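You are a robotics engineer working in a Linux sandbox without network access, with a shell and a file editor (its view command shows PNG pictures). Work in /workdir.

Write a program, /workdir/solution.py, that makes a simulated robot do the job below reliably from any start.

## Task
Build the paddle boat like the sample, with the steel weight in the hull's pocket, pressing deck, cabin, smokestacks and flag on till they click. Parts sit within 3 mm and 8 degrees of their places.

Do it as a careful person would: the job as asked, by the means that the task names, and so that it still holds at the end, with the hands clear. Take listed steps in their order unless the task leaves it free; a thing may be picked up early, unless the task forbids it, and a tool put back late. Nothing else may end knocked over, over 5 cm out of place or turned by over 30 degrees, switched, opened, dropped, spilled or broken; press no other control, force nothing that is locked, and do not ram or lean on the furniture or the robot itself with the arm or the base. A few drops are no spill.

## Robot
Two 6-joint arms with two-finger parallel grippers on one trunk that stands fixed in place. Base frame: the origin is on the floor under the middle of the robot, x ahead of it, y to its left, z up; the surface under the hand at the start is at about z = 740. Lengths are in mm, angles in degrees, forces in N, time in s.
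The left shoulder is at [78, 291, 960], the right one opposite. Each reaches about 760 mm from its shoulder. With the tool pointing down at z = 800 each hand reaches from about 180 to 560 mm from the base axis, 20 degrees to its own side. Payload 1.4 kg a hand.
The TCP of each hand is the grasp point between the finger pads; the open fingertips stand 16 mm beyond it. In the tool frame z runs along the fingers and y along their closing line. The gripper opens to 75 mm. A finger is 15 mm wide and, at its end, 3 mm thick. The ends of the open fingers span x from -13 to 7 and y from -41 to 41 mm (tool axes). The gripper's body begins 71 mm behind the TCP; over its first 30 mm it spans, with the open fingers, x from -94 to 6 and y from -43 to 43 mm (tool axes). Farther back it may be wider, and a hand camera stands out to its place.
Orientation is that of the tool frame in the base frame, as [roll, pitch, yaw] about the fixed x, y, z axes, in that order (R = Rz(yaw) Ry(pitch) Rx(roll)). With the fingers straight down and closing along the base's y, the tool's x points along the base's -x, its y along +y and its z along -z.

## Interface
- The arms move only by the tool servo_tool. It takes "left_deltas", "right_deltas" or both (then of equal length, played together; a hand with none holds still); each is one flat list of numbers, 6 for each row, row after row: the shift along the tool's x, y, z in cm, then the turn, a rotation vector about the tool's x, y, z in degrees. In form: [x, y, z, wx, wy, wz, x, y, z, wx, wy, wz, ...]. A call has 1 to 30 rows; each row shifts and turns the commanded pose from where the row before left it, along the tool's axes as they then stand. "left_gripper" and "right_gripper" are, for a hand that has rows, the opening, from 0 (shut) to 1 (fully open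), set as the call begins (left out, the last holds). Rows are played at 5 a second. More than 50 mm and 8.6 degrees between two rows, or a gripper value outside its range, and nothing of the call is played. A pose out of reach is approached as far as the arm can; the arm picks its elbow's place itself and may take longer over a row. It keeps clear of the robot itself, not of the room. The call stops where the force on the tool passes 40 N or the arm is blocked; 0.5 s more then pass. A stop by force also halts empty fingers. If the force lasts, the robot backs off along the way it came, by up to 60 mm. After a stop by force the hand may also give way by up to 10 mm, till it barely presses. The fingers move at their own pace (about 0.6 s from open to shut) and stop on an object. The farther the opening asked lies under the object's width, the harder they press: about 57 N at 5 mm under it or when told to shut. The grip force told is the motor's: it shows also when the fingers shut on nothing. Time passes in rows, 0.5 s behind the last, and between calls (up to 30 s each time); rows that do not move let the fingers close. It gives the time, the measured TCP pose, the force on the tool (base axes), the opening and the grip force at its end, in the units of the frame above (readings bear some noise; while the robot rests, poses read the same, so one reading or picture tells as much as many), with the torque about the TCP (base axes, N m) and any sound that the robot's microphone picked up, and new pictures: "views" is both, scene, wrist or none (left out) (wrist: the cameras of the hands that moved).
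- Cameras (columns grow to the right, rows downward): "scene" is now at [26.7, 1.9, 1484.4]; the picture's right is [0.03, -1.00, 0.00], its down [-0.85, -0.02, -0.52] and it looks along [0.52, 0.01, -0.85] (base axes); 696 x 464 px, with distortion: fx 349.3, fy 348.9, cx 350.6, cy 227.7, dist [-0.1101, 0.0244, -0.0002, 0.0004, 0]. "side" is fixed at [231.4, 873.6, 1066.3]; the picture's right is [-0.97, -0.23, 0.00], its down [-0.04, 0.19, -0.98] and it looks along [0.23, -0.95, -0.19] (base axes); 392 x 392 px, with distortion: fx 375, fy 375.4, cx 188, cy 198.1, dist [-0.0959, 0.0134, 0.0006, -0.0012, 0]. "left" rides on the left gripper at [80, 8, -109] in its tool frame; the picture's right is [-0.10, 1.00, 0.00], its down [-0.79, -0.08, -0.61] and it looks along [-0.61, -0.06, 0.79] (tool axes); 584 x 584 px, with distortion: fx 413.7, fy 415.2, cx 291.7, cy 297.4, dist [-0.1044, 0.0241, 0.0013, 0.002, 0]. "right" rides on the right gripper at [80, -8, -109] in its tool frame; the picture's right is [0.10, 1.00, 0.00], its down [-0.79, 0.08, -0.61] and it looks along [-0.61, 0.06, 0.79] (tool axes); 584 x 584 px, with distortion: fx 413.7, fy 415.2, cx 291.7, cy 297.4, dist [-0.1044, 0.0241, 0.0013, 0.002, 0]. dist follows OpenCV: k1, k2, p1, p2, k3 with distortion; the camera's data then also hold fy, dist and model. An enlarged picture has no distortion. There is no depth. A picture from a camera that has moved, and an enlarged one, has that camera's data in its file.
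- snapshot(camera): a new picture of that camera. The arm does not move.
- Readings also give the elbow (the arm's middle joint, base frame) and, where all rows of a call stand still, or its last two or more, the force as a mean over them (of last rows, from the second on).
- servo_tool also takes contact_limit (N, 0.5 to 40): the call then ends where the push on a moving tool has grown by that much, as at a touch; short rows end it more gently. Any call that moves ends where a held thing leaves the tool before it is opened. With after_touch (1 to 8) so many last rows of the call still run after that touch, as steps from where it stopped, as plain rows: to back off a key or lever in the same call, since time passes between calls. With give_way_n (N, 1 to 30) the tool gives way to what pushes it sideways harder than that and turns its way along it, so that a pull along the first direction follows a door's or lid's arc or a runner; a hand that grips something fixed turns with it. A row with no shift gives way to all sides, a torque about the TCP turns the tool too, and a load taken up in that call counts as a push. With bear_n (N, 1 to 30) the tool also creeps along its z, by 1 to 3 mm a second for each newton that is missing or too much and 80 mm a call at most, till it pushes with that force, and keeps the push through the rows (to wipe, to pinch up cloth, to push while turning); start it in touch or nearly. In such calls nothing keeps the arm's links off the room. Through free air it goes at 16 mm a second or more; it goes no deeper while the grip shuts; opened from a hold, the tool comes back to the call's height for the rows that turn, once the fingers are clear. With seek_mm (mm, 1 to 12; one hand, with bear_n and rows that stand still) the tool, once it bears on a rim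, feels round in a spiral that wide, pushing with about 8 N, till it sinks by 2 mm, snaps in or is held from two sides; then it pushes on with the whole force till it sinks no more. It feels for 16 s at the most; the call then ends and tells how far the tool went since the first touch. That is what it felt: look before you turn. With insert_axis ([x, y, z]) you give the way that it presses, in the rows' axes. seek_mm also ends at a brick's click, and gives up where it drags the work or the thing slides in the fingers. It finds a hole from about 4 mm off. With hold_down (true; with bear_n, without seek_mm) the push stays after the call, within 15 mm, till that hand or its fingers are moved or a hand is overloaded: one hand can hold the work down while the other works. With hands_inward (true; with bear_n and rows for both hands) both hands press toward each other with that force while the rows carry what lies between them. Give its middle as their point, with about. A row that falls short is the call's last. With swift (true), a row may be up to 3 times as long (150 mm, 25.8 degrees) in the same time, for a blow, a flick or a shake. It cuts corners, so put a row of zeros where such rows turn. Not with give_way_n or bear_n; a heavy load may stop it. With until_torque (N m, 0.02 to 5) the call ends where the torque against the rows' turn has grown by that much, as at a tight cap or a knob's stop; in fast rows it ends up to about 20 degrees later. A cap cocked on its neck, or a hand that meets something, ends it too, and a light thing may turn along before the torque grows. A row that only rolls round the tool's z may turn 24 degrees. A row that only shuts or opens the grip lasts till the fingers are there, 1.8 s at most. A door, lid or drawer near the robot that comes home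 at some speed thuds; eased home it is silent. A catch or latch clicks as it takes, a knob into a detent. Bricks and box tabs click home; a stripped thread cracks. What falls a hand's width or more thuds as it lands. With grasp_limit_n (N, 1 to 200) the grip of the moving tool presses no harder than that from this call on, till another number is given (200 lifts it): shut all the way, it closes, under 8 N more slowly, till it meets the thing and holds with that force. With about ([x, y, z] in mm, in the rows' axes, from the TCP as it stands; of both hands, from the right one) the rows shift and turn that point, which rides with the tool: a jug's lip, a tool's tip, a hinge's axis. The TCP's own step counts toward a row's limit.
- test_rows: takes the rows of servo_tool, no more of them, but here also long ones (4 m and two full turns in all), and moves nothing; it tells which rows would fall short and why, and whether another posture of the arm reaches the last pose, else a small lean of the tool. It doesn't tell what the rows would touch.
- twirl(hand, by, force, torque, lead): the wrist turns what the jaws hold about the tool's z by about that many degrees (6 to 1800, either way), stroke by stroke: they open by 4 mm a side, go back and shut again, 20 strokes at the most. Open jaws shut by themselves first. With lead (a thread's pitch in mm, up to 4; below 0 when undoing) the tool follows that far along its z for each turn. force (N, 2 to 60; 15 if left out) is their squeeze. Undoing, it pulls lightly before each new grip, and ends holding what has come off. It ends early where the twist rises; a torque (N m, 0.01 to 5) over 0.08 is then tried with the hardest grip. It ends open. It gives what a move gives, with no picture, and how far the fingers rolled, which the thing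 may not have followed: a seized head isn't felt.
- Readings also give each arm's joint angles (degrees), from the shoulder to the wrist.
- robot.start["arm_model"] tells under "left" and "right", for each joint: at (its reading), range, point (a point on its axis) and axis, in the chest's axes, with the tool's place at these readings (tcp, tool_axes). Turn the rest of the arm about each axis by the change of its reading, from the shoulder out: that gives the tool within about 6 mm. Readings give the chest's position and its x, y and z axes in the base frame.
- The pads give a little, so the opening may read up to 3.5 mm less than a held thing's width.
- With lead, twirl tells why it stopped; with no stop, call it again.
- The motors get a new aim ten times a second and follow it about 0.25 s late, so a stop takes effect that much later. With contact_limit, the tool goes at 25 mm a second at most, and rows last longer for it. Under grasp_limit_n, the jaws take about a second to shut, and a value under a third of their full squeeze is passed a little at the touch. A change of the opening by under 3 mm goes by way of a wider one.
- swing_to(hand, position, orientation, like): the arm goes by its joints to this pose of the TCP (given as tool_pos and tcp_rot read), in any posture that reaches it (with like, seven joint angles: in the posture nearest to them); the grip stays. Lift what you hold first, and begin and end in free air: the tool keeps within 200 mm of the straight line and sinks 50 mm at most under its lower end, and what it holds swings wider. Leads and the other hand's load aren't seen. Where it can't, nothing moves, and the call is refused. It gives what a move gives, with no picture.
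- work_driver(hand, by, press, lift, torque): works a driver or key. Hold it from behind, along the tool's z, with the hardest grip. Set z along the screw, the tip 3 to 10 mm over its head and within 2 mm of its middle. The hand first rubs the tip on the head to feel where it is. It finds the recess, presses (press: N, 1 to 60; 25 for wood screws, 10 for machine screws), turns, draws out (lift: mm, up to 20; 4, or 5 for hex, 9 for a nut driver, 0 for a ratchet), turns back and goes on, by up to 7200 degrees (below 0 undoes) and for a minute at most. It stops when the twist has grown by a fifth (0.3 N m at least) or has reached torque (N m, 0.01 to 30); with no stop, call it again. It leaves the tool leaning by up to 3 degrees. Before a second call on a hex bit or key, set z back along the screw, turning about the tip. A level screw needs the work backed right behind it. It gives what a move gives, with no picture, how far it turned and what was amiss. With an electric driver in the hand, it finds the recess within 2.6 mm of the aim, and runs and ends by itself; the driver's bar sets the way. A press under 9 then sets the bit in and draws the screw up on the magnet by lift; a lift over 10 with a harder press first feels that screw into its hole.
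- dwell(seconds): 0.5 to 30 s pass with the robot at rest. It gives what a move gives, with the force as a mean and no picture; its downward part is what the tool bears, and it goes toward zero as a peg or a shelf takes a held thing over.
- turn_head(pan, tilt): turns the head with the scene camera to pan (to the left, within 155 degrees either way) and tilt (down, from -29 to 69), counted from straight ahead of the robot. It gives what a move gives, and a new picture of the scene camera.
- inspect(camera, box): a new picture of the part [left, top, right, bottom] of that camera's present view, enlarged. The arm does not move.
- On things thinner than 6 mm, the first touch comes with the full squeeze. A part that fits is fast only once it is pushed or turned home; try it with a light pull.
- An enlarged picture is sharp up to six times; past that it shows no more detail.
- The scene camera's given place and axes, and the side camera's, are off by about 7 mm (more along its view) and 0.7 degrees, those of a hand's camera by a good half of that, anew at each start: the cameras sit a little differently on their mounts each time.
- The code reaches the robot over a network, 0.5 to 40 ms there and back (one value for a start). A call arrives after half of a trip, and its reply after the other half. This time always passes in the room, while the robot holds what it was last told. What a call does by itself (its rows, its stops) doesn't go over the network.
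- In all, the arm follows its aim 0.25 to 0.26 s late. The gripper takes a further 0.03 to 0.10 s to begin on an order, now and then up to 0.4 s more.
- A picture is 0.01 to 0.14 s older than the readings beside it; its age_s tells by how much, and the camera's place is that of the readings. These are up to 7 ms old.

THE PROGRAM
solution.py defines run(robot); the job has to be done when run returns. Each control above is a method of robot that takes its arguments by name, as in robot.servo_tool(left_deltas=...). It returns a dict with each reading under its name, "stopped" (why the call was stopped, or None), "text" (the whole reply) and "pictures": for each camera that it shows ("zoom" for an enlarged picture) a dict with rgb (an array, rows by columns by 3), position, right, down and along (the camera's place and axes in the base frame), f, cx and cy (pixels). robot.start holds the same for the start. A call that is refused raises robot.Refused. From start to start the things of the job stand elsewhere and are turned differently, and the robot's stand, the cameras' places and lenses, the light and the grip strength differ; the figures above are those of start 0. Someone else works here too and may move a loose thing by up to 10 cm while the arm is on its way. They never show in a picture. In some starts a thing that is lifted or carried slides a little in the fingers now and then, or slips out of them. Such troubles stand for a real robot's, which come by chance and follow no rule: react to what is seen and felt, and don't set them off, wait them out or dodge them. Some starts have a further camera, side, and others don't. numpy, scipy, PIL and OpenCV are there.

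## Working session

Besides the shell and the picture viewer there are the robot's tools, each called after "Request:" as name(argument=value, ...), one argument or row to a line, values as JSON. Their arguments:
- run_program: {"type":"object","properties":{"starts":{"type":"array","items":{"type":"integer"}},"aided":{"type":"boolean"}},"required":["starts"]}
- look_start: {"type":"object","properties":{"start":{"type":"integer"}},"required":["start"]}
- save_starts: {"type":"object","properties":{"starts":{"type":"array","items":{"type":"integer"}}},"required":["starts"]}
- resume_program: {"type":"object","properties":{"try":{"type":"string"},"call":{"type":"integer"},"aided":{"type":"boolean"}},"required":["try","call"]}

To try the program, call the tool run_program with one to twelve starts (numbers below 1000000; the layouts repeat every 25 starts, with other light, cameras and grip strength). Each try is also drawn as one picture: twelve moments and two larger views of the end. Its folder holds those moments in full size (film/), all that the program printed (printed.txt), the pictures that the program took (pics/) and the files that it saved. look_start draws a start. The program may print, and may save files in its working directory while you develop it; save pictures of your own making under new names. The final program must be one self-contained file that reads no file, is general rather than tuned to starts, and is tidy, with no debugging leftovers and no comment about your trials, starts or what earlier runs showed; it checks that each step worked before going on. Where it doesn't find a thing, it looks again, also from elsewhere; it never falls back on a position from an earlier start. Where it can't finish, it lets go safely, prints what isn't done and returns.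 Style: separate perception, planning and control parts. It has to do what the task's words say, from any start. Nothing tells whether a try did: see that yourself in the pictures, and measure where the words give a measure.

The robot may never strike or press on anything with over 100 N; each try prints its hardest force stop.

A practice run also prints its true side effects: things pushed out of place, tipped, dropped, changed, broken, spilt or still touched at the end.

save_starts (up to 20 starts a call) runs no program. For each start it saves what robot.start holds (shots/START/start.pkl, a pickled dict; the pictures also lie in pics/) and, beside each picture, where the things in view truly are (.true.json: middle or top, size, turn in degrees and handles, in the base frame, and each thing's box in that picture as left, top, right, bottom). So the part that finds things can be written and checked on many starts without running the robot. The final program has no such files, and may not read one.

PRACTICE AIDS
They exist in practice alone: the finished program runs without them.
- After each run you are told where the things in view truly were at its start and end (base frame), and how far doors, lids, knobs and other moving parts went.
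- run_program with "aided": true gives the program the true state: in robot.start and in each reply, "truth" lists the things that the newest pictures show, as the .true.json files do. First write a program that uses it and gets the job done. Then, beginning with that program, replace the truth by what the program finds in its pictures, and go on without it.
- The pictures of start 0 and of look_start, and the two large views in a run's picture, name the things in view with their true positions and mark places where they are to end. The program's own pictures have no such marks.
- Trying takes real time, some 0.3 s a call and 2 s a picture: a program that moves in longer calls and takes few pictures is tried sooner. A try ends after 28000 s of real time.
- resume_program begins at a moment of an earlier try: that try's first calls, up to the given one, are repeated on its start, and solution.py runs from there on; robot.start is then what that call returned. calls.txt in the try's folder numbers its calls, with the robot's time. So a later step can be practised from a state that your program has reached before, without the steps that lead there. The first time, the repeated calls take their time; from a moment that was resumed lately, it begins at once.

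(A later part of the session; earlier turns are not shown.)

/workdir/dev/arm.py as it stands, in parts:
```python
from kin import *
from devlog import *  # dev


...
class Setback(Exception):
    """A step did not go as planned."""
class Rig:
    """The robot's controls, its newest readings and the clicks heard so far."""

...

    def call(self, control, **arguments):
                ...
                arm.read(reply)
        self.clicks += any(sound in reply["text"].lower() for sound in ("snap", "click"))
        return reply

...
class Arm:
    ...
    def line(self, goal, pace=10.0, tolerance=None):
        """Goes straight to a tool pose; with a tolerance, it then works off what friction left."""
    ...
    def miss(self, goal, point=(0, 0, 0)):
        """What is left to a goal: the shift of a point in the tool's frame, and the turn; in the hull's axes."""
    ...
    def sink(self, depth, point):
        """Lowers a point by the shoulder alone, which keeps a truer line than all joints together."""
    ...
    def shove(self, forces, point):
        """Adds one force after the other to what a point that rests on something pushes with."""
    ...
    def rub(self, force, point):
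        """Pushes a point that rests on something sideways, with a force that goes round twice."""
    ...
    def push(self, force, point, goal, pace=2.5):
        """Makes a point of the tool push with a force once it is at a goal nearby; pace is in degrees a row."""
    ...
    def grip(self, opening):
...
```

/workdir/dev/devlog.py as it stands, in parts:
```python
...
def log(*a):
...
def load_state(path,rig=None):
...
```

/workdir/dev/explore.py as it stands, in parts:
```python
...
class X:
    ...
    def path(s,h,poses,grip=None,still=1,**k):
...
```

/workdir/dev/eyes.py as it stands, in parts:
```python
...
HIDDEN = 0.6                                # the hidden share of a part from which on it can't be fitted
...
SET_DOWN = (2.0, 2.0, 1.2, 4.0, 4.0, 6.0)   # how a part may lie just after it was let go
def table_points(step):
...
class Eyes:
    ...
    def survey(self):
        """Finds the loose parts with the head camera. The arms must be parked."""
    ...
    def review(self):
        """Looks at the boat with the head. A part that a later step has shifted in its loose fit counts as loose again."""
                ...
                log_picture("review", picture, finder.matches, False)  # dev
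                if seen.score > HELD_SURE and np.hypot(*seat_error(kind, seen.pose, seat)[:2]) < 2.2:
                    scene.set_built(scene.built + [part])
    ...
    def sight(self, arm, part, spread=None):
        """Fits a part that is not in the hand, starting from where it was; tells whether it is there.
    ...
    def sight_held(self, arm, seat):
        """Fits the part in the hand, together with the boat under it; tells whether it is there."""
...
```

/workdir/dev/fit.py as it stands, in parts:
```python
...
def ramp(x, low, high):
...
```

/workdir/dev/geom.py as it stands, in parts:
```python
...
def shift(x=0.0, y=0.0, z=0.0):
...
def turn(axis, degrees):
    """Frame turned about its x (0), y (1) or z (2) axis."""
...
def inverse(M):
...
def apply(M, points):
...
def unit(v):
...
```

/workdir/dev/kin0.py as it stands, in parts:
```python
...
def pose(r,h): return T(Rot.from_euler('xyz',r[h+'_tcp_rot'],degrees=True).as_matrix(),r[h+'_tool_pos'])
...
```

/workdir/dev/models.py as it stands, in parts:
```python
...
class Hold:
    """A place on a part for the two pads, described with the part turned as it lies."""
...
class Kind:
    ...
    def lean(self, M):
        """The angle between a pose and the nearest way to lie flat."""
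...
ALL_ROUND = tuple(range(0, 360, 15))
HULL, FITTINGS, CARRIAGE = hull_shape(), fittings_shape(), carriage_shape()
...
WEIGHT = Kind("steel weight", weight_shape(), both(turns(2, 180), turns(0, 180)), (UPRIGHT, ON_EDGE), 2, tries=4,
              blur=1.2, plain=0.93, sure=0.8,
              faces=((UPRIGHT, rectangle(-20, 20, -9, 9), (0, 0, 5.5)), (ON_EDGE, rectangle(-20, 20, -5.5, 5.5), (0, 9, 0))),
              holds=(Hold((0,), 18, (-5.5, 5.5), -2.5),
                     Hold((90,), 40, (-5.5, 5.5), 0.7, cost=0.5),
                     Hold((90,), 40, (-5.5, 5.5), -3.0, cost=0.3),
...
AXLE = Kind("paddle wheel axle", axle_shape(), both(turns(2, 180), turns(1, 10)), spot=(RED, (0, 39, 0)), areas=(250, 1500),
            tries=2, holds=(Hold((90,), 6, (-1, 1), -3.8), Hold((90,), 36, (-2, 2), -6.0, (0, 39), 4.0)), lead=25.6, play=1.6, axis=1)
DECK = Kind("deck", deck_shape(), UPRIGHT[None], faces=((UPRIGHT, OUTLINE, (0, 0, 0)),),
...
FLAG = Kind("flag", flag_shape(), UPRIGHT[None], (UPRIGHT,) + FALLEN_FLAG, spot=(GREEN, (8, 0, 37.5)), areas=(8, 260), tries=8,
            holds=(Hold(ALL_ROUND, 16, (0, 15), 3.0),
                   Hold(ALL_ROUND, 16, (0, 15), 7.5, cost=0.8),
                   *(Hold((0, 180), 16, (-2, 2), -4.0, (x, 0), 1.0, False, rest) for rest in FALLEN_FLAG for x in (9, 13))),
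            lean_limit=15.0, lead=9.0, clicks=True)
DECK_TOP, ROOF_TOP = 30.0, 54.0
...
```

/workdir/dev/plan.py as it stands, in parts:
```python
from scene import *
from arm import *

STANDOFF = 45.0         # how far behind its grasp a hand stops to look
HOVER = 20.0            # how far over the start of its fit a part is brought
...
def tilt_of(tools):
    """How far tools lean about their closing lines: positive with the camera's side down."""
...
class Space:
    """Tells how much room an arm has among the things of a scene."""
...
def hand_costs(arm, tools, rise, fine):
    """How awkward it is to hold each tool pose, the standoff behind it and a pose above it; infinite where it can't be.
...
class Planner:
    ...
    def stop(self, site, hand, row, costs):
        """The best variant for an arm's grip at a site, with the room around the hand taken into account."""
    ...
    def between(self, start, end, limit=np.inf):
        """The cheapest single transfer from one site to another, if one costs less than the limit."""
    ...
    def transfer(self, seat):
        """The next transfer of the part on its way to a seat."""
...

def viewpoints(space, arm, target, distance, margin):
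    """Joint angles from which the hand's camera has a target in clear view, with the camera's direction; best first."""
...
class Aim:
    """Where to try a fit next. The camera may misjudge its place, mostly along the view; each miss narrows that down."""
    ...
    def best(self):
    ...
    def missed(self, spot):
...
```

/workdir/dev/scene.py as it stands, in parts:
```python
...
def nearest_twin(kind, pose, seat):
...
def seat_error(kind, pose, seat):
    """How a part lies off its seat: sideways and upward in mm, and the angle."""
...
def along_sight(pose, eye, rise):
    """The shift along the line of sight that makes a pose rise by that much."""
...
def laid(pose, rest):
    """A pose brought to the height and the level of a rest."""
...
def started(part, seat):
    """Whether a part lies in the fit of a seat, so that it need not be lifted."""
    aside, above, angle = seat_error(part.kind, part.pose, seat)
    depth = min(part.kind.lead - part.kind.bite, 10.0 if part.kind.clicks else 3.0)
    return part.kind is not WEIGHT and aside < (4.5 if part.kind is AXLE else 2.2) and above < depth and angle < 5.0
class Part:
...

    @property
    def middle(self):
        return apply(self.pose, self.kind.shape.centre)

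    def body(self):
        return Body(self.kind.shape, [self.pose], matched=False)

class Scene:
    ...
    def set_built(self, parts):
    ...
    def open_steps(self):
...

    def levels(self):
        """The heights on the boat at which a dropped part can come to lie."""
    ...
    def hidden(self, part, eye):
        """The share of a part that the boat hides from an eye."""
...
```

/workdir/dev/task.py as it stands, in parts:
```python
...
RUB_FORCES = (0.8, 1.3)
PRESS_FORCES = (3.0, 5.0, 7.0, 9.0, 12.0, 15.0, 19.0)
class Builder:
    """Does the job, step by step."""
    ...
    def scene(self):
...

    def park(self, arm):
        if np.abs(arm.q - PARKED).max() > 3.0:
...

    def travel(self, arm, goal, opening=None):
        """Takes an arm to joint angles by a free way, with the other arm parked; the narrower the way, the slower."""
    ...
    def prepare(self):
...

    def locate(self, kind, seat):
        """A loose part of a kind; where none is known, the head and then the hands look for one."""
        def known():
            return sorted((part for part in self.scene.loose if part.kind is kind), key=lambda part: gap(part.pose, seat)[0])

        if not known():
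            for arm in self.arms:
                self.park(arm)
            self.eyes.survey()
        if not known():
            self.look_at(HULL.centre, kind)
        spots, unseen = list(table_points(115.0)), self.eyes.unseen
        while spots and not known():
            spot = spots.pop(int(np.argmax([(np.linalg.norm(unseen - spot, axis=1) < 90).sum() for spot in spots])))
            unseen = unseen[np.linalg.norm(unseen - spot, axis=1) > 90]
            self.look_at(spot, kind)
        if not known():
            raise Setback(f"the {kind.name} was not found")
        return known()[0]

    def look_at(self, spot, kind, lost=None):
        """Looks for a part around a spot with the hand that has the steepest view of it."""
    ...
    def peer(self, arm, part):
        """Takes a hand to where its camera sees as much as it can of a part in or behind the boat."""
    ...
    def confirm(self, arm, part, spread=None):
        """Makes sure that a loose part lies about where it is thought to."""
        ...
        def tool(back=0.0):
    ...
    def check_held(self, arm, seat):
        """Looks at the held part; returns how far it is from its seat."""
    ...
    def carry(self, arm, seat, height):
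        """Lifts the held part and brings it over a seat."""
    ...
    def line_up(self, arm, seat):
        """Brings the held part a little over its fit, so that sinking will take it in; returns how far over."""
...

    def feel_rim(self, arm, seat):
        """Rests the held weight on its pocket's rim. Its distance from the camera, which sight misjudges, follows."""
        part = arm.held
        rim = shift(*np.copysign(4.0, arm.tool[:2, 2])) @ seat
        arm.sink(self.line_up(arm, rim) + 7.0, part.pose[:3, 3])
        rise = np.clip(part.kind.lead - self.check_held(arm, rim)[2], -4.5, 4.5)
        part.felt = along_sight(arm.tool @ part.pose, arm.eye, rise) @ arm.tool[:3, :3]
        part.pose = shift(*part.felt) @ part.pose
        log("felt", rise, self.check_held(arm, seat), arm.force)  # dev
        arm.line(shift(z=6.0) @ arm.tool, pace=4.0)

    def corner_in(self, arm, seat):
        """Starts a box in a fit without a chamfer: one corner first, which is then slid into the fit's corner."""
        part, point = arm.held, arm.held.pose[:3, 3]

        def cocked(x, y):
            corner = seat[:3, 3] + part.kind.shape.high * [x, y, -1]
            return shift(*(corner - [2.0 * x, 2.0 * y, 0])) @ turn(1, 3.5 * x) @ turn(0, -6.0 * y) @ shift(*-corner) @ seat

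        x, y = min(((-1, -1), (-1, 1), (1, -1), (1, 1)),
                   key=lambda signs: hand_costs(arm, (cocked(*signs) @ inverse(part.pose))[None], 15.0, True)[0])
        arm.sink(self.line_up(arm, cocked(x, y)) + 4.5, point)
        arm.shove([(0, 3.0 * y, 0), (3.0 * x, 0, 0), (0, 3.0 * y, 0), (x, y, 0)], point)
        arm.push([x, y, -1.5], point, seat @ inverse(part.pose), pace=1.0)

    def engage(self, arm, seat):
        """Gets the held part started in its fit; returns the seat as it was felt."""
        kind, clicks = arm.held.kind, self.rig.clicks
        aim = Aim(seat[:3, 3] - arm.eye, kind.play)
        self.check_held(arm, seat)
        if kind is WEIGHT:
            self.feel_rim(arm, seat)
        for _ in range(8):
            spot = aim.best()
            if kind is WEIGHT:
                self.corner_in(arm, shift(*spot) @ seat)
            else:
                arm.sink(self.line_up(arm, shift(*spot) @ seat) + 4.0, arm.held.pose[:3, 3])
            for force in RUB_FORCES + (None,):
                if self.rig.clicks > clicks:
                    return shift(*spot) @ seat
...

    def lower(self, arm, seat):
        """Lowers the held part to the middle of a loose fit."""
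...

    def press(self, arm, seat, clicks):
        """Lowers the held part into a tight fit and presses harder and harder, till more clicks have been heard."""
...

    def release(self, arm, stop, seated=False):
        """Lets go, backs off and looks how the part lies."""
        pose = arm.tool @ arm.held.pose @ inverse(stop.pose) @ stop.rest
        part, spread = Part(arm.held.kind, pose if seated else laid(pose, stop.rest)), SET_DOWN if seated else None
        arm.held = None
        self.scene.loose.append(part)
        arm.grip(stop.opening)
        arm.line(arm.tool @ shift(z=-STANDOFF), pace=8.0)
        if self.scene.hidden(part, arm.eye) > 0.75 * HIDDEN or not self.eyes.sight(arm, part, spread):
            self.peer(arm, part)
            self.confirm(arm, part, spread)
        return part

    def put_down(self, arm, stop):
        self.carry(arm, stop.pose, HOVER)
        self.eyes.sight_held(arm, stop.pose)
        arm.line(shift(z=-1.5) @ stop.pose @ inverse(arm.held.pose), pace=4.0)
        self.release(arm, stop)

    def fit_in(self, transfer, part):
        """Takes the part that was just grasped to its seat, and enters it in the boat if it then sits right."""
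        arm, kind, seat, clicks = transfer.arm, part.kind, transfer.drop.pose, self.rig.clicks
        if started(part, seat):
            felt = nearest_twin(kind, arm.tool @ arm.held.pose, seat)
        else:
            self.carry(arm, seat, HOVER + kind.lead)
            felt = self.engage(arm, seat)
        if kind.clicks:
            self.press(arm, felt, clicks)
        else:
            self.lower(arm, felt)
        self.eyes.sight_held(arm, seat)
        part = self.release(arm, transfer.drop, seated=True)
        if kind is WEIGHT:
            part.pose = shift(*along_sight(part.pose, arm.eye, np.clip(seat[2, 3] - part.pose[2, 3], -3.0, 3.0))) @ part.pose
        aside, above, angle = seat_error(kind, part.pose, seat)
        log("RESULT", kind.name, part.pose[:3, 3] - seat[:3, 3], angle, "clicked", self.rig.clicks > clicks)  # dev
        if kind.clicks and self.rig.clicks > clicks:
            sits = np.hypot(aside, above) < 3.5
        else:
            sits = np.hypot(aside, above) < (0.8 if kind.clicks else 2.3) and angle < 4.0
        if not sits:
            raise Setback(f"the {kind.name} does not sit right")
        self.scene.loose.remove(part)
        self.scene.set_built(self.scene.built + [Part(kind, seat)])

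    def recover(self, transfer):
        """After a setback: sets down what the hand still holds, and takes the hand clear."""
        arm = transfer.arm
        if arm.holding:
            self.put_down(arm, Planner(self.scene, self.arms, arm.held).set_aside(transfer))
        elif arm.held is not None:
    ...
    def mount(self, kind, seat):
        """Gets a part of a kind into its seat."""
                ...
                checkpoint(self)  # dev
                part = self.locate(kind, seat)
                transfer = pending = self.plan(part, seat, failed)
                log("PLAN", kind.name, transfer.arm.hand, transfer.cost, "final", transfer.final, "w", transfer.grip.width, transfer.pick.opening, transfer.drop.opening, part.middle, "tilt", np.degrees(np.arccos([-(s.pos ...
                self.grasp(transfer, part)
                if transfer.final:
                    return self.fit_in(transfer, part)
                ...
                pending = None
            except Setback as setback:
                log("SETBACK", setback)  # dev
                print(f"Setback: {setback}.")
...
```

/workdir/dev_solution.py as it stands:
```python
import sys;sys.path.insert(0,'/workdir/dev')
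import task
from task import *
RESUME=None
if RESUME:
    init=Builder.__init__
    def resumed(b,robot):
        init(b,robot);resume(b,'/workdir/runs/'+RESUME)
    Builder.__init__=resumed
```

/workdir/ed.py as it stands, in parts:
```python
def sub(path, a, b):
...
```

```bash
cd /workdir; python st2.py weight 029 030; python st2.py smoke 030 | cut -c1-150; python st2.py cabin 030;python st2.py deck 030
```

```text
029_start200 | (1.5 -0.7 r0.4 0.1) -0.1
029_start201 | (-10.7 -0.7 r0.7 1.5) 5.9 | (1.3 -0.3 r0.3 -0.5) 2.6 2.5 2.5 | (1.2 -0.3 r0.3 -0.7) 2.4 2.3 2.3 | (-9.5 -0.7 r0.4 1.1) 5.8 | (-7.6 -3.6 r-0.0 0.8) 6.0 | (-10.2 -2.8 r0.
029_start202 | (1.0 0.4 r-0.5 -0.6) 3.4 3.4 3.4 | (-0.7 2.4 r-0.1 -0.4) 7.0 7.0 | (0.0 1.0 r-0.7 -0.3) 5.7 5.8 5.8 | (-6.0 1.1 r-0.6 1.0) 5.9 | (0.9 0.2 r-0.6 -0.8) 3.1 3.1 3.1 | (0.8
029_start203 | (-2.1 -0.7 r0.5 -0.4) -0.9 X X
029_start204 | (-0.8 0.2 r-0.4 -0.6) 0.4
029_start205 | (0.9 -0.2 r0.4 -0.0) 2.3 2.2 2.2 | (-8.3 -0.7 r0.9 1.0) 5.6 | (0.7 -0.4 r0.4 -0.5) 2.0
029_start206 | (1.0 -0.5 r0.8 0.1) 0.4
029_start207 | (2.0 -0.5 r-0.3 -0.0) -0.2
029_start208 | (-0.7 -0.7 r-0.0 -0.4) 0.7
029_start209 
029_start210 | (1.0 -0.7 r0.4 0.6) 0.7
029_start213 | (-1.5 -0.5 r0.7 0.2) 0.3
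030_start202 X | (0.2 -1.0 r0.7 -0.7) 0.1
030_start203 | (-1.3 -0.5 r0.5 -0.6) -0.1
030_start209 | (1.2 -0.8 r0.9 0.5) 0.3
030_start211 X | (1.3 -0.6 r-0.2 0.2) -0.2
030_start212 | (-0.6 0.6 r-0.0 -0.3) -0.0
030_start213 | (-1.8 -0.6 r0.4 0.1) -0.3
030_start214 | (0.1 -0.6 r0.2 -0.5) 0.1
030_start215 | (0.4 -2.2 r0.1 -0.8) 3.9 3.8 3.8 | (2.1 -3.4 r-0.2 -0.6) 3.7 | (-0.6 -0.8 r0.6 0.1) 3.5 3.5 3.4 | (0.7 -2.6 r0.1 -0.5) 3.6 3.5 3.5 | (1.8 -3.9 r-0.0 -0.6) 3.5 | (11.5 -
030_start216 | (7.2 -0.6 r-0.2 -1.2) 4.1 | (0.4 0.4 r0.2 -0.4) 0.8
030_start217 | (-9.9 -0.8 r0.3 1.2) 3.6 | (-11.0 -1.3 r0.3 1.6) 3.5 | (-9.2 -2.4 r0.2 1.5) 3.5 | (-9.1 -1.2 r0.5 1.2) 3.5 | (-3.9 -3.8 r-0.0 0.8) 3.6 | (-9.5 -2.2 r0.6 1.2) 3.5 | (-7.
030_start218 | (1.4 -0.6 r0.2 0.0) -0.1
030_start220 | (1.5 -0.6 r0.6 0.4) 0.1
030_start202 | (0.5 -0.6 r-0.3 -0.3) 6.8 1.7 SNAP | (-0.1 -0.2 r-0.6 -0.7) 5.6 SNAP
030_start203 X | (0.4 -0.5 r-0.7 -0.6) 4.0 SNAP p3 | (0.1 -0.6 r-0.9 -0.8) 4.8 p3 SNAP p5
030_start209 | (0.4 0.4 r-0.4 -0.0) 7.1 1.7 SNAP | (-0.2 -1.0 r-0.7 0.4) 6.8 1.3 SNAP
030_start211 | (0.1 -0.2 r-0.2 -0.4) 7.0 SNAP | (0.3 -0.8 r-0.9 -0.5) 3.2 SNAP
030_start212 | (0.7 0.5 r-0.0 0.6) 8.2 3.3 SNAP p3 X | (-0.2 0.5 r-0.2 -0.4) 5.8 SNAP
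030_start213 | (0.5 -0.2 r-0.8 -0.9) 5.0 SNAP | (0.1 0.1 r-0.4 -0.7) 6.4 p3 SNAP p5
030_start214 | (-0.4 -0.7 r-0.9 0.9) 4.6 SNAP | (-0.2 -0.6 r-0.8 0.6) 3.0 SNAP
030_start215 | (0.7 0.0 r-0.3 -0.7) 6.4 SNAP | (-0.4 0.5 r-0.1 -0.5) 8.6 3.0 SNAP
030_start216 | (-0.2 0.2 r-0.8 0.4) 7.4 3.2 p3 SNAP p5 | (-0.3 -0.2 r-0.4 0.1) 5.4 SNAP
030_start217 | (-0.5 -0.6 r-0.1 -0.9) 6.8 6.6 5.4 p3 SNAP p5 | (0.1 -0.2 r-1.2 -0.1) 4.0 SNAP
030_start218 | (-0.6 -1.1 r-1.0 0.5) 7.7 5.1 SNAP | (-0.1 -0.7 r-0.3 -0.8) 5.2 SNAP
030_start220 | (-1.5 1.9 r-0.4 -0.0) 7.8 8.0 | (0.1 -0.2 r-1.3 -0.8) 6.8 2.6 SNAP | (-0.3 0.2 r-0.8 -0.2) 6.6 1.5 SNAP p3
030_start202 | (-0.5 0.1 r-0.2 -0.9) 10.7 6.3 SNAP
030_start203 | (-0.6 -0.0 r-0.4 -0.3) 10.7 5.6 SNAP
030_start209 | (-0.5 -0.4 r-0.5 -0.3) 11.0 4.0 SNAP
030_start211 | (-0.2 0.3 r-0.0 0.3) 9.9 p3 SNAP p5
030_start212 | (-0.2 -0.5 r-1.0 0.2) 11.4 6.6 SNAP p3
030_start213 | (0.2 0.0 r-0.3 -0.8) 9.5 SNAP
030_start214 | (0.2 -0.2 r-0.3 0.2) 9.1 SNAP
030_start215 | (-0.4 0.4 r-0.4 -0.2) 11.3 6.1 SNAP
030_start216 | (0.3 0.9 r-0.3 -0.6) 11.0 5.1 SNAP
030_start217 | (0.1 -0.1 r0.3 -0.0) 11.0 2.6 SNAP p3
030_start218 | (-0.1 0.1 r-1.1 0.5) 10.4 8.2 p3 SNAP p5
030_start220 | (0.4 -0.2 r-0.4 -0.1) 11.1 1.8 SNAP p3
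030_start202 | (-0.2 0.4 r-1.5 -0.7) 1.8 p3 p5 SNAP p7
030_start203 | (0.1 -0.4 r-0.6 -0.6) -0.6 p3 p5 SNAP p7
030_start209 | (-0.0 -0.6 r-0.2 0.0) 2.2 SNAP p3
030_start211 | (-0.4 -0.5 r-0.5 0.6) 2.5 SNAP
030_start212 | (0.2 -0.4 r-1.1 0.5) 2.8 p3 SNAP p5
030_start213 | (0.0 0.0 r-1.1 -0.9) 2.0 p3 SNAP p5
030_start214 | (-0.1 -0.3 r-1.2 0.4) 1.6 p3 p5 SNAP p7
030_start215 | (-0.1 -0.5 r-0.7 -0.6) 3.4 SNAP p3
030_start216 | (-0.1 -0.3 r-0.6 0.7) 2.6 SNAP p3
030_start217 | (-0.2 -0.3 r0.2 -0.2) 1.5 p3 SNAP p5
030_start218 | (0.3 -0.3 r-1.3 0.6) 2.5 p3 p5 SNAP p7
030_start220 | (0.4 0.0 r-0.9 0.4) 1.7 SNAP p3
```

```bash
cd /workdir; cat > st5.py <<'E'
import sys,glob,re,os;sys.path.insert(0,'/workdir/dev')
from task import *
from devlog import load_state
np.set_printoptions(precision=1,suppress=True,linewidth=250)
for f in sorted(sum([glob.glob(f'runs/{a}*/log.txt') for a in sys.argv[1:]],[])):
    cur=False;first=True;out=[]
    for l in open(f):
        if ' PLAN ' in l:
            if out: print(f[5:17],*out);out=[]
            cur='weight' in l and 'final True' in l;first=True
        if cur and ' sunk 0.80' in l:
            v=[np.array(x.split(),float) for x in re.findall(r'\[([-\d. e+]*)\]',l)]
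            if first:
                arm=load_state(os.path.dirname(f)+'/v%03d.pkl'%int(l.split()[0]))['arm'];P=arm.tool@arm.held.pose
                H=arm.held.pose@(np.eye(4) if P[2,2]>0 else turn(0,180))
                tips=[apply(inverse(H)@shift(y=sd*arm.opening/2),sh.vertices)[:,2].min()+5.5 for sd,sh in FINGERS.items()]
                out+=['w%.0f'%arm.width,'tilt %.0f'%tilt_of(arm.tool),'tips',np.array(tips),'felt',arm.held.felt];first=False
            out.append('%.1f'%v[1][2])
E
python st5.py 028 029 030
```

```text
Traceback (most recent call last):
  File "/workdir/st5.py", line 17, in <module>
    out+=['w%.0f'%arm.width,'tilt %.0f'%tilt_of(arm.tool),'tips',np.array(tips),'felt',arm.held.felt];first=False
                                                                                       ^^^^^^^^^^^^^
AttributeError: 'Part' object has no attribute 'felt'
```

```bash
cd /workdir; sed -i "s/arm.held.felt\]/getattr(arm.held,'felt','')]/" st5.py; python st5.py 025 029 030
```

```text
025_start112 w40 tilt 22 tips [5.7 5.8] felt  0.3
025_start113 w18 tilt 13 tips [3.5 3.6] felt  2.3 2.1
025_start117 w40 tilt 45 tips [7.1 7.1] felt  4.1 4.0 4.0 3.9 4.0 3.9 4.4 3.9
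025_start117 w40 tilt 45 tips [6.3 6.5] felt  4.4
025_start118 w40 tilt 4 tips [4.7 4.5] felt  1.1
025_start119 w40 tilt 29 tips [5.9 5.9] felt  0.0
025_start136 w18 tilt 25 tips [1.3 1.3] felt  0.4
025_start146 w40 tilt 44 tips [5.6 5.3] felt  0.9
025_start147 w40 tilt 32 tips [6.2 6.3] felt  0.5
029_start200 w18 tilt 4 tips [4.5 4.3] felt  -0.1
029_start201 w18 tilt 16 tips [3.4 3.4] felt  5.9 2.6 2.4 5.8 6.0 6.1 2.3 2.2
029_start201 w18 tilt 14 tips [3.4 3.7] felt  0.1
029_start202 w18 tilt 5 tips [0.8 0.3] felt  3.4 7.0 5.7 5.9 3.1 3.0 7.0 7.2
029_start202 w18 tilt -3 tips [1.8 2.1] felt  6.1 6.0 6.1 5.9 6.0 6.0 2.4 2.5
029_start202 w18 tilt -2 tips [0.7 0.9] felt  -0.4
029_start203 w18 tilt 4 tips [4.9 4.9] felt  -0.9
029_start204 w40 tilt 25 tips [6.7 6.5] felt  0.4
029_start205 w18 tilt 16 tips [1. 1.] felt  2.3 5.6 2.0
029_start206 w18 tilt 5 tips [2.9 2.7] felt  0.4
029_start207 w18 tilt -5 tips [3.9 3.7] felt  -0.2
029_start208 w18 tilt 20 tips [1.7 1.6] felt  0.7
029_start210 w18 tilt 34 tips [2.7 2.7] felt  0.7
029_start213 w18 tilt 16 tips [1.7 1.7] felt  0.3
030_start202 w18 tilt -2 tips [7.8 7.9] felt [-1.4  0.2  2.2] 0.1
030_start203 w18 tilt 4 tips [3.7 3.8] felt [ 0. -0. -0.] -0.1
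030_start209 w18 tilt 11 tips [3.2 3.3] felt [-2.1 -0.1  3.2] 0.3
030_start211 w18 tilt -7 tips [5.7 5.7] felt [-0.1  0.   0.2] -0.2
030_start212 w40 tilt 22 tips [7.2 7.3] felt [-0.4 -0.   0.6] -0.0
030_start213 w18 tilt 15 tips [2.2 2.3] felt [-0.2  0.   0.3] -0.3
030_start214 w18 tilt 15 tips [5.9 5.7] felt [-0.4 -0.   0.6] 0.1
030_start215 w18 tilt -0 tips [1.5 1.8] felt [ 1.  -0.1 -1.5] 3.9 3.7 3.5 3.6 3.5 3.0 3.0 -0.7
030_start216 w40 tilt 29 tips [5.4 5.3] felt [ 0.4 -0.  -0.7] 4.1 0.8
030_start217 w40 tilt 43 tips [8.1 7.8] felt [-1.1 -0.1  2. ] 3.6 3.5 3.5 3.5 3.6 3.5 3.6 3.5
030_start217 w40 tilt 40 tips [7.8 8.1] felt [ 0.2  0.  -0.3] 3.9 0.3
030_start218 w18 tilt 16 tips [2.  1.9] felt [-0.2 -0.   0.3] -0.1
030_start220 w18 tilt 24 tips [2. 2.] felt [-0.4 -0.   0.6] 0.1
```

```bash
cd /workdir; cp -r dev /tmp/dev_bak5; cat ed.py; python - <<'E'
from ed import *
sub('arm.py','''        self.clicks += any(sound in reply["text"].lower() for sound in ("snap", "click"))
''','''        heard = reply["text"].lower().partition("heard:")[2].partition("\\n")[0]
        self.clicks += heard.count("snap") + heard.count("click") - heard.count("pop")
''')
sub('arm.py','''"""The robot's controls, its newest readings and the clicks heard so far."""''','''"""The robot's controls, its newest readings, and how many parts were heard to click on and not to pop off again."""''')
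sub('models.py','''Hold(ALL_ROUND, 16, (0, 15), 3.0),
                   Hold(ALL_ROUND, 16, (0, 15), 7.5, cost=0.8),''','''Hold(ALL_ROUND, 16, (0, 15), 6.0),
                   Hold(ALL_ROUND, 16, (0, 15), 8.0, cost=0.5),''')
sub('models.py','lean_limit=15.0, lead=9.0, clicks=True)','lean_limit=15.0, lead=9.0, bite=3.0, clicks=True)')
sub('models.py','''tries=2, holds=(Hold((90,), 6, (-1, 1), -3.8), Hold((90,), 36, (-2, 2), -6.0, (0, 39), 4.0)), lead=25.6, play=1.6, axis=1)''',
'''tries=2, lead=25.6, play=1.6, axis=1,
            holds=(Hold((90,), 6, (-1, 1), -3.8),
                   Hold((90,), 36, (-2, 2), -6.0, (0, 39), 4.0),
                   Hold((90, 270), 36, (-2, 2), -6.0, (0, 45), 6.0)))''')
sub('scene.py','''    def levels(self):''','''    def clicks(self):
        return sum(part.kind.clicks for part in self.built)

    def levels(self):''')
sub('plan.py','''def viewpoints(''','''def corner_starts(space, arm, seat):
    """Poses for the held box that dip one corner into its fit, each with the signs of that corner; best first."""
    part, found = arm.held, []
    for x, y, inset in product((-1, 1), (-1, 1), (3.0, 4.5)):
        corner = seat[:3, 3] + part.kind.shape.high * [x, y, -1]
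        pose = shift(*(corner - [inset * x, inset * y, 0])) @ turn(1, 6.0 * x) @ turn(0, -9.0 * y) @ shift(*-corner) @ seat
        tool = pose @ inverse(part.pose)
        cost = hand_costs(arm, tool[None], 15.0, True)[0]
        if cost < np.inf:
            room = space.room(arm, arm.model.rough_joints(tool), shift(z=2.0) @ tool, arm.opening)
            found.append((cost + 3.0 * ramp(room, 2.0, -1.0) + inset / 2.0, x, y, pose))
    found.sort(key=lambda start: start[0])
    return [(x, y, pose) for cost, x, y, pose in found if cost < found[0][0] + 3.0]


def viewpoints(''')
sub('plan.py','from arm import *\n','from arm import *\nfrom itertools import product\n')
between('task.py','    def feel_rim(','    def lower(','''    def feel_rim(self, arm, seat):
        """Rests the held weight on its pocket's rim. Its distance from the camera, which sight misjudges, follows."""
        part = arm.held
        rim = shift(*np.copysign(4.0, arm.tool[:2, 2])) @ seat
        arm.sink(self.line_up(arm, rim) + 7.0, part.pose[:3, 3])
        rise = np.clip(part.kind.lead - self.check_held(arm, rim)[2], -4.5, 4.5)
        steep = unit(seat[:3, 3] - arm.eye)[2] ** 2
        part.felt = along_sight(arm.tool @ part.pose, arm.eye, rise * steep / (steep + 0.1)) @ arm.tool[:3, :3]
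        part.pose = shift(*part.felt) @ part.pose
        log("felt", rise, self.check_held(arm, seat), arm.force)  # dev

    def corner_in(self, arm, seat):
        """Starts the weight in its pocket, which has no chamfer: one corner first, which is then slid into the pocket's."""
        kind = arm.held.kind
        self.feel_rim(arm, seat)
        for x, y, cocked in (corner_starts(Space(self.scene, self.arms), arm, seat) * 6)[:6]:
            arm.line(shift(z=7.0) @ arm.tool, pace=4.0)
            arm.sink(self.line_up(arm, cocked) + 5.0, arm.held.pose[:3, 3])
            point = arm.held.pose[:3, 3]
            arm.shove([(0, 3.0 * y, 0), (3.0 * x, 0, 0), (0, 3.0 * y, 0), (x, y, 0)], point)
            arm.push([x, y, -1.5], point, seat @ inverse(arm.held.pose), pace=1.0)
            off = self.check_held(arm, seat)
            log("sunk", 0.8, np.array([x, y]), off, arm.force)  # dev
            if off[2] < kind.lead - kind.bite:
                return seat
        arm.line(shift(z=7.0) @ arm.tool, pace=4.0)
        raise Setback(f"the {kind.name} does not go in")

    def engage(self, arm, seat):
        """Gets the held part started in its fit; returns the seat as it was felt."""
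        kind = arm.held.kind
        aim = Aim(seat[:3, 3] - arm.eye, kind.play)
        for _ in range(8):
            spot = aim.best()
            arm.sink(self.line_up(arm, shift(*spot) @ seat) + 4.0, arm.held.pose[:3, 3])
            for force in RUB_FORCES + (None,):
                if self.clicked:
                    return shift(*spot) @ seat
                off = self.check_held(arm, seat)
                log("sunk", force, spot, off, arm.force)  # dev
                if off[2] < kind.lead - kind.bite:
                    return shift(*spot) @ seat
                aim.missed(off[:2])
                if force is None or np.linalg.norm(off[:2] - spot) > 3.0:
                    break
                arm.sink(1.5, arm.held.pose[:3, 3])
                arm.rub(force, arm.held.pose[:3, 3])
            arm.line(shift(z=6.0) @ arm.tool, pace=4.0)
        raise Setback(f"the {kind.name} does not go in")

''')
sub('task.py','''    def park(self, arm):''','''    @property
    def clicked(self):
        """Whether one more part has clicked on than the boat has so far."""
        return self.rig.clicks > self.scene.clicks()

    def park(self, arm):''')
between('task.py','    def press(','    def release(','''    def press(self, arm, seat):
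        """Lowers the held part into a tight fit and presses harder and harder, till it has clicked."""
        goal, point = seat @ inverse(arm.held.pose), arm.held.pose[:3, 3]
        arm.line(shift(z=-1.5) @ goal, pace=2.5)
        log("lowered", arm.miss(goal, point), arm.force)  # dev
        for force in PRESS_FORCES:
            if not self.clicked:
                arm.push([0, 0, -force], point, goal)
                log("pushed", force, arm.miss(goal, point), arm.force)  # dev
            if not self.clicked and force > 6.0:
                arm.rub(2.0, point)
        arm.push([0, 0, -1.0], point, goal)

''')
between('task.py','    def fit_in(','    def recover(','''    def fit_in(self, transfer, part):
        """Takes the part that was just grasped to its seat, and enters it in the boat if it then sits right."""
        arm, kind, seat = transfer.arm, part.kind, transfer.drop.pose
        if started(part, seat):
            felt = nearest_twin(kind, arm.tool @ arm.held.pose, seat)
        else:
            self.carry(arm, seat, HOVER + kind.lead)
            self.check_held(arm, seat)
            felt = self.corner_in(arm, seat) if kind is WEIGHT else self.engage(arm, seat)
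        if kind.clicks:
            self.press(arm, felt)
        else:
            self.lower(arm, felt)
        self.eyes.sight_held(arm, seat)
        part = self.release(arm, transfer.drop, seated=True)
        if kind is WEIGHT:
            part.pose = shift(*along_sight(part.pose, arm.eye, np.clip(seat[2, 3] - part.pose[2, 3], -3.0, 3.0))) @ part.pose
        aside, above, angle = seat_error(kind, part.pose, seat)
        log("RESULT", kind.name, part.pose[:3, 3] - seat[:3, 3], angle, "clicked", self.clicked)  # dev
        if kind.clicks and not self.clicked:
            raise Setback(f"the {kind.name} has not clicked on")
        if np.hypot(aside, above) > (3.5 if kind.clicks else 2.3) or angle > (8.0 if kind.clicks else 4.0):
            raise Setback(f"the {kind.name} does not sit right")
        self.scene.loose.remove(part)
        self.scene.set_built(self.scene.built + [Part(kind, seat)])

''')
E
grep -n "def ramp" -A4 dev/*.py; cat build.py dev/head.txt; cat t18.py
```

```text
def sub(path, a, b):
    path='/workdir/dev/'+path
    s=open(path).read()
    assert s.count(a)==1,(path,a,s.count(a))
    open(path,'w').write(s.replace(a,b))
def between(path, a, b, new):
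    """replace from the start of a up to the start of b"""
    path='/workdir/dev/'+path
    s=open(path).read()
    assert s.count(a)==1,(path,a,s.count(a))
    i=s.index(a); j=s.index(b,i+1) if b else len(s)
    open(path,'w').write(s[:i]+new+s[j:])
dev/fit.py:70:def ramp(x, low, high):
dev/fit.py-71-    return np.clip((x - low) / (high - low), 0.0, 1.0)
dev/fit.py-72-
dev/fit.py-73-
dev/fit.py-74-def likeness(rgb, colour, shade=0.0):
import re
ORDER=[("Geometry",["geom"]),("The arms' kinematics",["kin"]),("Models of the things",["shapes","models"]),("Perception",["fit","scene","see","eyes"]),("Planning",["plan"]),("Control",["arm"]),("The job",["task"])]
HEAD=open('dev/head.txt').read()
out=[HEAD.rstrip()]
for title,mods in ORDER:
    first=True
    for m in mods:
        L=[];dedent=False
        for l in open(f'dev/{m}.py').read().split('\n'):
            if re.match(r'(import |from \S+ import )',l): continue
            if l.endswith('# dev'):
                dedent=l.split('#')[0].rstrip().endswith(':');continue
            if dedent: l=l[4:];dedent=False
            L.append(l)
        t='\n'.join(L).strip('\n')
        out.append((f'# ---- {title} '.ljust(120,'-')+'\n\n' if first else '')+t);first=False
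open('final.py','w').write('\n\n\n'.join(out)+'\n')
"""Builds the paddle boat.

The head camera finds the hull and the loose parts by fitting shape models to its picture. The hands' cameras then tell
where the soft arms truly are. Each part is grasped, lined up over its fit by sight, lowered, pressed till it clicks if
it is one that does, and checked once it has been let go. Lengths are in mm, angles in degrees and forces in N.
"""
from contextlib import suppress
from copy import copy
from dataclasses import dataclass
from functools import cached_property, lru_cache

import cv2
import numpy as np
from scipy.spatial import ConvexHull
import sys,glob;sys.path.insert(0,'/workdir/dev')
from task import *
def state(path):
    d=load_state('/workdir/runs/'+path);sc=d['eyes']['scene'];sc.set_built(sc.built);return sc,d['b']['arms']
if __name__=='__main__':
  for a in sys.argv[1:]:
    path,name=a.split(':');sc,arms=state(path)
    kind,seat=[s for s in sc.open_steps() if s[0].name.endswith(name)][0]
    part=[p for p in sc.loose if p.kind is kind][0];P=Planner(sc,arms,part)
    print(a,part.middle,'heading %.0f'%heading(part.pose),'lean %.0f'%kind.lean(part.pose),[apply(sc.base,arm_root(h))[:2] for h in HANDS])
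    for nm,site in (('pick',P.lying(part.pose)),('seat',P.seat(seat))):
        r=P.rough_costs(site).min(2);t=P.true_costs(site)
        for h,arm in enumerate(arms):
            print('  ',nm,arm.hand,'reach',[(round(tilt_of(g.pose)),g.width) for g,c in zip(P.grips,r[h]) if c<np.inf][:30] if kind is not AXLE else np.isfinite(r[h]).sum(),'free',np.isfinite(t[h]).sum(),'best %.1f'%t[h].min())
```

```bash
cd /workdir; python - <<'E'
from ed import *
sub('arm.py','''        heard = reply["text"].lower().partition("heard:")[2].partition("\\n")[0]
        self.clicks += heard.count("snap") + heard.count("click") - heard.count("pop")
''','''        words = re.findall("[a-z]+", reply["text"].lower())
        self.clicks += words.count("snap") + words.count("click") - words.count("pop")
''')
sub('arm.py','from kin import *\n','from kin import *\nimport re\n')
sub('head.txt','from contextlib','import re\nfrom contextlib')
sub('head.txt','lru_cache\n','lru_cache\nfrom itertools import product\n')
between('task.py','    def release(','    def recover(','''    def release(self, arm, stop, seated=False):
        """Lets go and backs off; returns the part, which then counts as loose."""
        pose = arm.tool @ arm.held.pose @ inverse(stop.pose) @ stop.rest
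        part = Part(arm.held.kind, pose if seated else laid(pose, stop.rest))
        arm.held = None
        self.scene.loose.append(part)
        arm.grip(stop.opening)
        arm.line(arm.tool @ shift(z=-STANDOFF), pace=8.0)
        return part

    def look_over(self, arm, part, spread=None):
        """Looks how a part lies that was just let go."""
        if self.scene.hidden(part, arm.eye) > 0.75 * HIDDEN or not self.eyes.sight(arm, part, spread):
            self.peer(arm, part)
            self.confirm(arm, part, spread)

    def put_down(self, arm, stop):
        self.carry(arm, stop.pose, HOVER)
        self.eyes.sight_held(arm, stop.pose)
        arm.line(shift(z=-1.5) @ stop.pose @ inverse(arm.held.pose), pace=4.0)
        self.look_over(arm, self.release(arm, stop))

    def check_seated(self, arm, part, seat):
        """Makes sure that a part is home. A click leaves no doubt of that, except of the way the flag points."""
        kind = part.kind
        if self.clicked and kind is not FLAG:
            return
        self.look_over(arm, part, SET_DOWN)
        if kind is WEIGHT:
            part.pose = shift(*along_sight(part.pose, arm.eye, np.clip(seat[2, 3] - part.pose[2, 3], -3.0, 3.0))) @ part.pose
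        aside, above, angle = seat_error(kind, part.pose, seat)
        log("RESULT", kind.name, part.pose[:3, 3] - seat[:3, 3], angle, "clicked", self.clicked)  # dev
        if kind.clicks and not self.clicked:
            raise Setback(f"the {kind.name} has not clicked on")
        if angle > 7.0 if kind.clicks else np.hypot(aside, above) > 2.3 or angle > 4.0:
            raise Setback(f"the {kind.name} does not sit right")

    def fit_in(self, transfer, part):
        """Takes the part that was just grasped to its seat, and enters it in the boat if it is then home."""
        arm, kind, seat = transfer.arm, part.kind, transfer.drop.pose
        if self.clicked or started(part, seat):
            felt = nearest_twin(kind, arm.tool @ arm.held.pose, seat)
        else:
            self.carry(arm, seat, HOVER + kind.lead)
            self.check_held(arm, seat)
            felt = self.corner_in(arm, seat) if kind is WEIGHT else self.engage(arm, seat)
        if kind.clicks:
            self.press(arm, felt)
        else:
            self.lower(arm, felt)
        self.eyes.sight_held(arm, seat)
        part = self.release(arm, transfer.drop, seated=True)
        self.check_seated(arm, part, seat)
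        self.scene.loose.remove(part)
        self.scene.set_built(self.scene.built + [Part(kind, seat)])

''')
sub('eyes.py','seat)[:2]) < 2.2:','seat)[:2]) < 2.4:')
E
python t18.py 030_start217/c486.pkl:axle
```

```text
030_start217/c486.pkl:axle [-18.8  -2.3  19.9] heading 1 lean 0 [array([-288.9, -569.5]), array([ 311.1, -566.3])]
   pick left reach 29 free 8 best 1.4
   pick right reach 28 free 7 best 1.5
   seat left reach 28 free 7 best 2.4
   seat right reach 28 free 7 best 2.9
```

```bash
cd /workdir; python - <<'E'
from ed import *
between('task.py','    def locate(','    def look_at(','''    def locate(self, kind, seat):
        """The nearest loose part of a kind, if there is one; where none is known, the head and then the hands look."""
        def known():
            return min((part for part in self.scene.loose if part.kind is kind), key=lambda part: gap(part.pose, seat)[0], default=None)

        for spacing in (115.0, 95.0):
            if not known():
                self.park_all()
                self.eyes.survey()
            if not known():
                self.look_at(HULL.centre, kind)
            spots, unseen = list(table_points(spacing)), self.eyes.unseen
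            while spots and not known():
                spot = spots.pop(int(np.argmax([(np.linalg.norm(unseen - spot, axis=1) < 90).sum() for spot in spots])))
                unseen = unseen[np.linalg.norm(unseen - spot, axis=1) > 90]
                self.look_at(spot, kind)
        return known()

''')
sub('task.py','''    def travel(self, arm, goal''','''    def park_all(self):
        for arm in self.arms:
            self.park(arm)

    def travel(self, arm, goal''')
sub('task.py','''            for arm in self.arms:
                self.park(arm)
            self.eyes.review()''','''            self.park_all()
            self.eyes.review()''')
sub('task.py','''                part = self.locate(kind, seat)
''','''                part = self.locate(kind, seat)
                if part is None:
                    print(f"The {kind.name} is nowhere to be seen.")
                    break
''')
sub('task.py','''            except Setback as setback:
                log("SETBACK", setback)  # dev''','''            except (Setback, ValueError) as setback:
                log("SETBACK", repr(setback), "" if isinstance(setback, Setback) else __import__("traceback").format_exc())  # dev''')
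sub('task.py','''        if arm.holding:
            self.put_down(''','''        if arm.holding and self.clicked:
            self.release(arm, transfer.drop, seated=True)
        elif arm.holding:
            self.put_down(''')
sub('task.py','''    except Setback as setback:
        print(f"Stopped: {setback}.")''','''    except Exception as trouble:
        log("STOPPED", __import__("traceback").format_exc())  # dev
        print(f"Stopped: {trouble}.")''')
sub('scene.py','''    depth = min(''','''    if part.kind is FLAG:
        angle = FLAG.lean(part.pose)    # it can still be turned on its peg
    depth = min(''')
s=open('dev_solution.py').read()
s+='''ONLY=None
if ONLY:
    def build(b):
        if b.scene is None: b.prepare()
        for kind,seat in b.scene.open_steps()[:ONLY]: b.mount(kind,seat)
        b.park_all()
    Builder.build=build
'''
open('dev_solution.py','w').write(s)
E
sed 's/^ONLY=None/ONLY=1/' dev_solution.py > solution.py; python -c "import solution"
```

```text
(no output)
```

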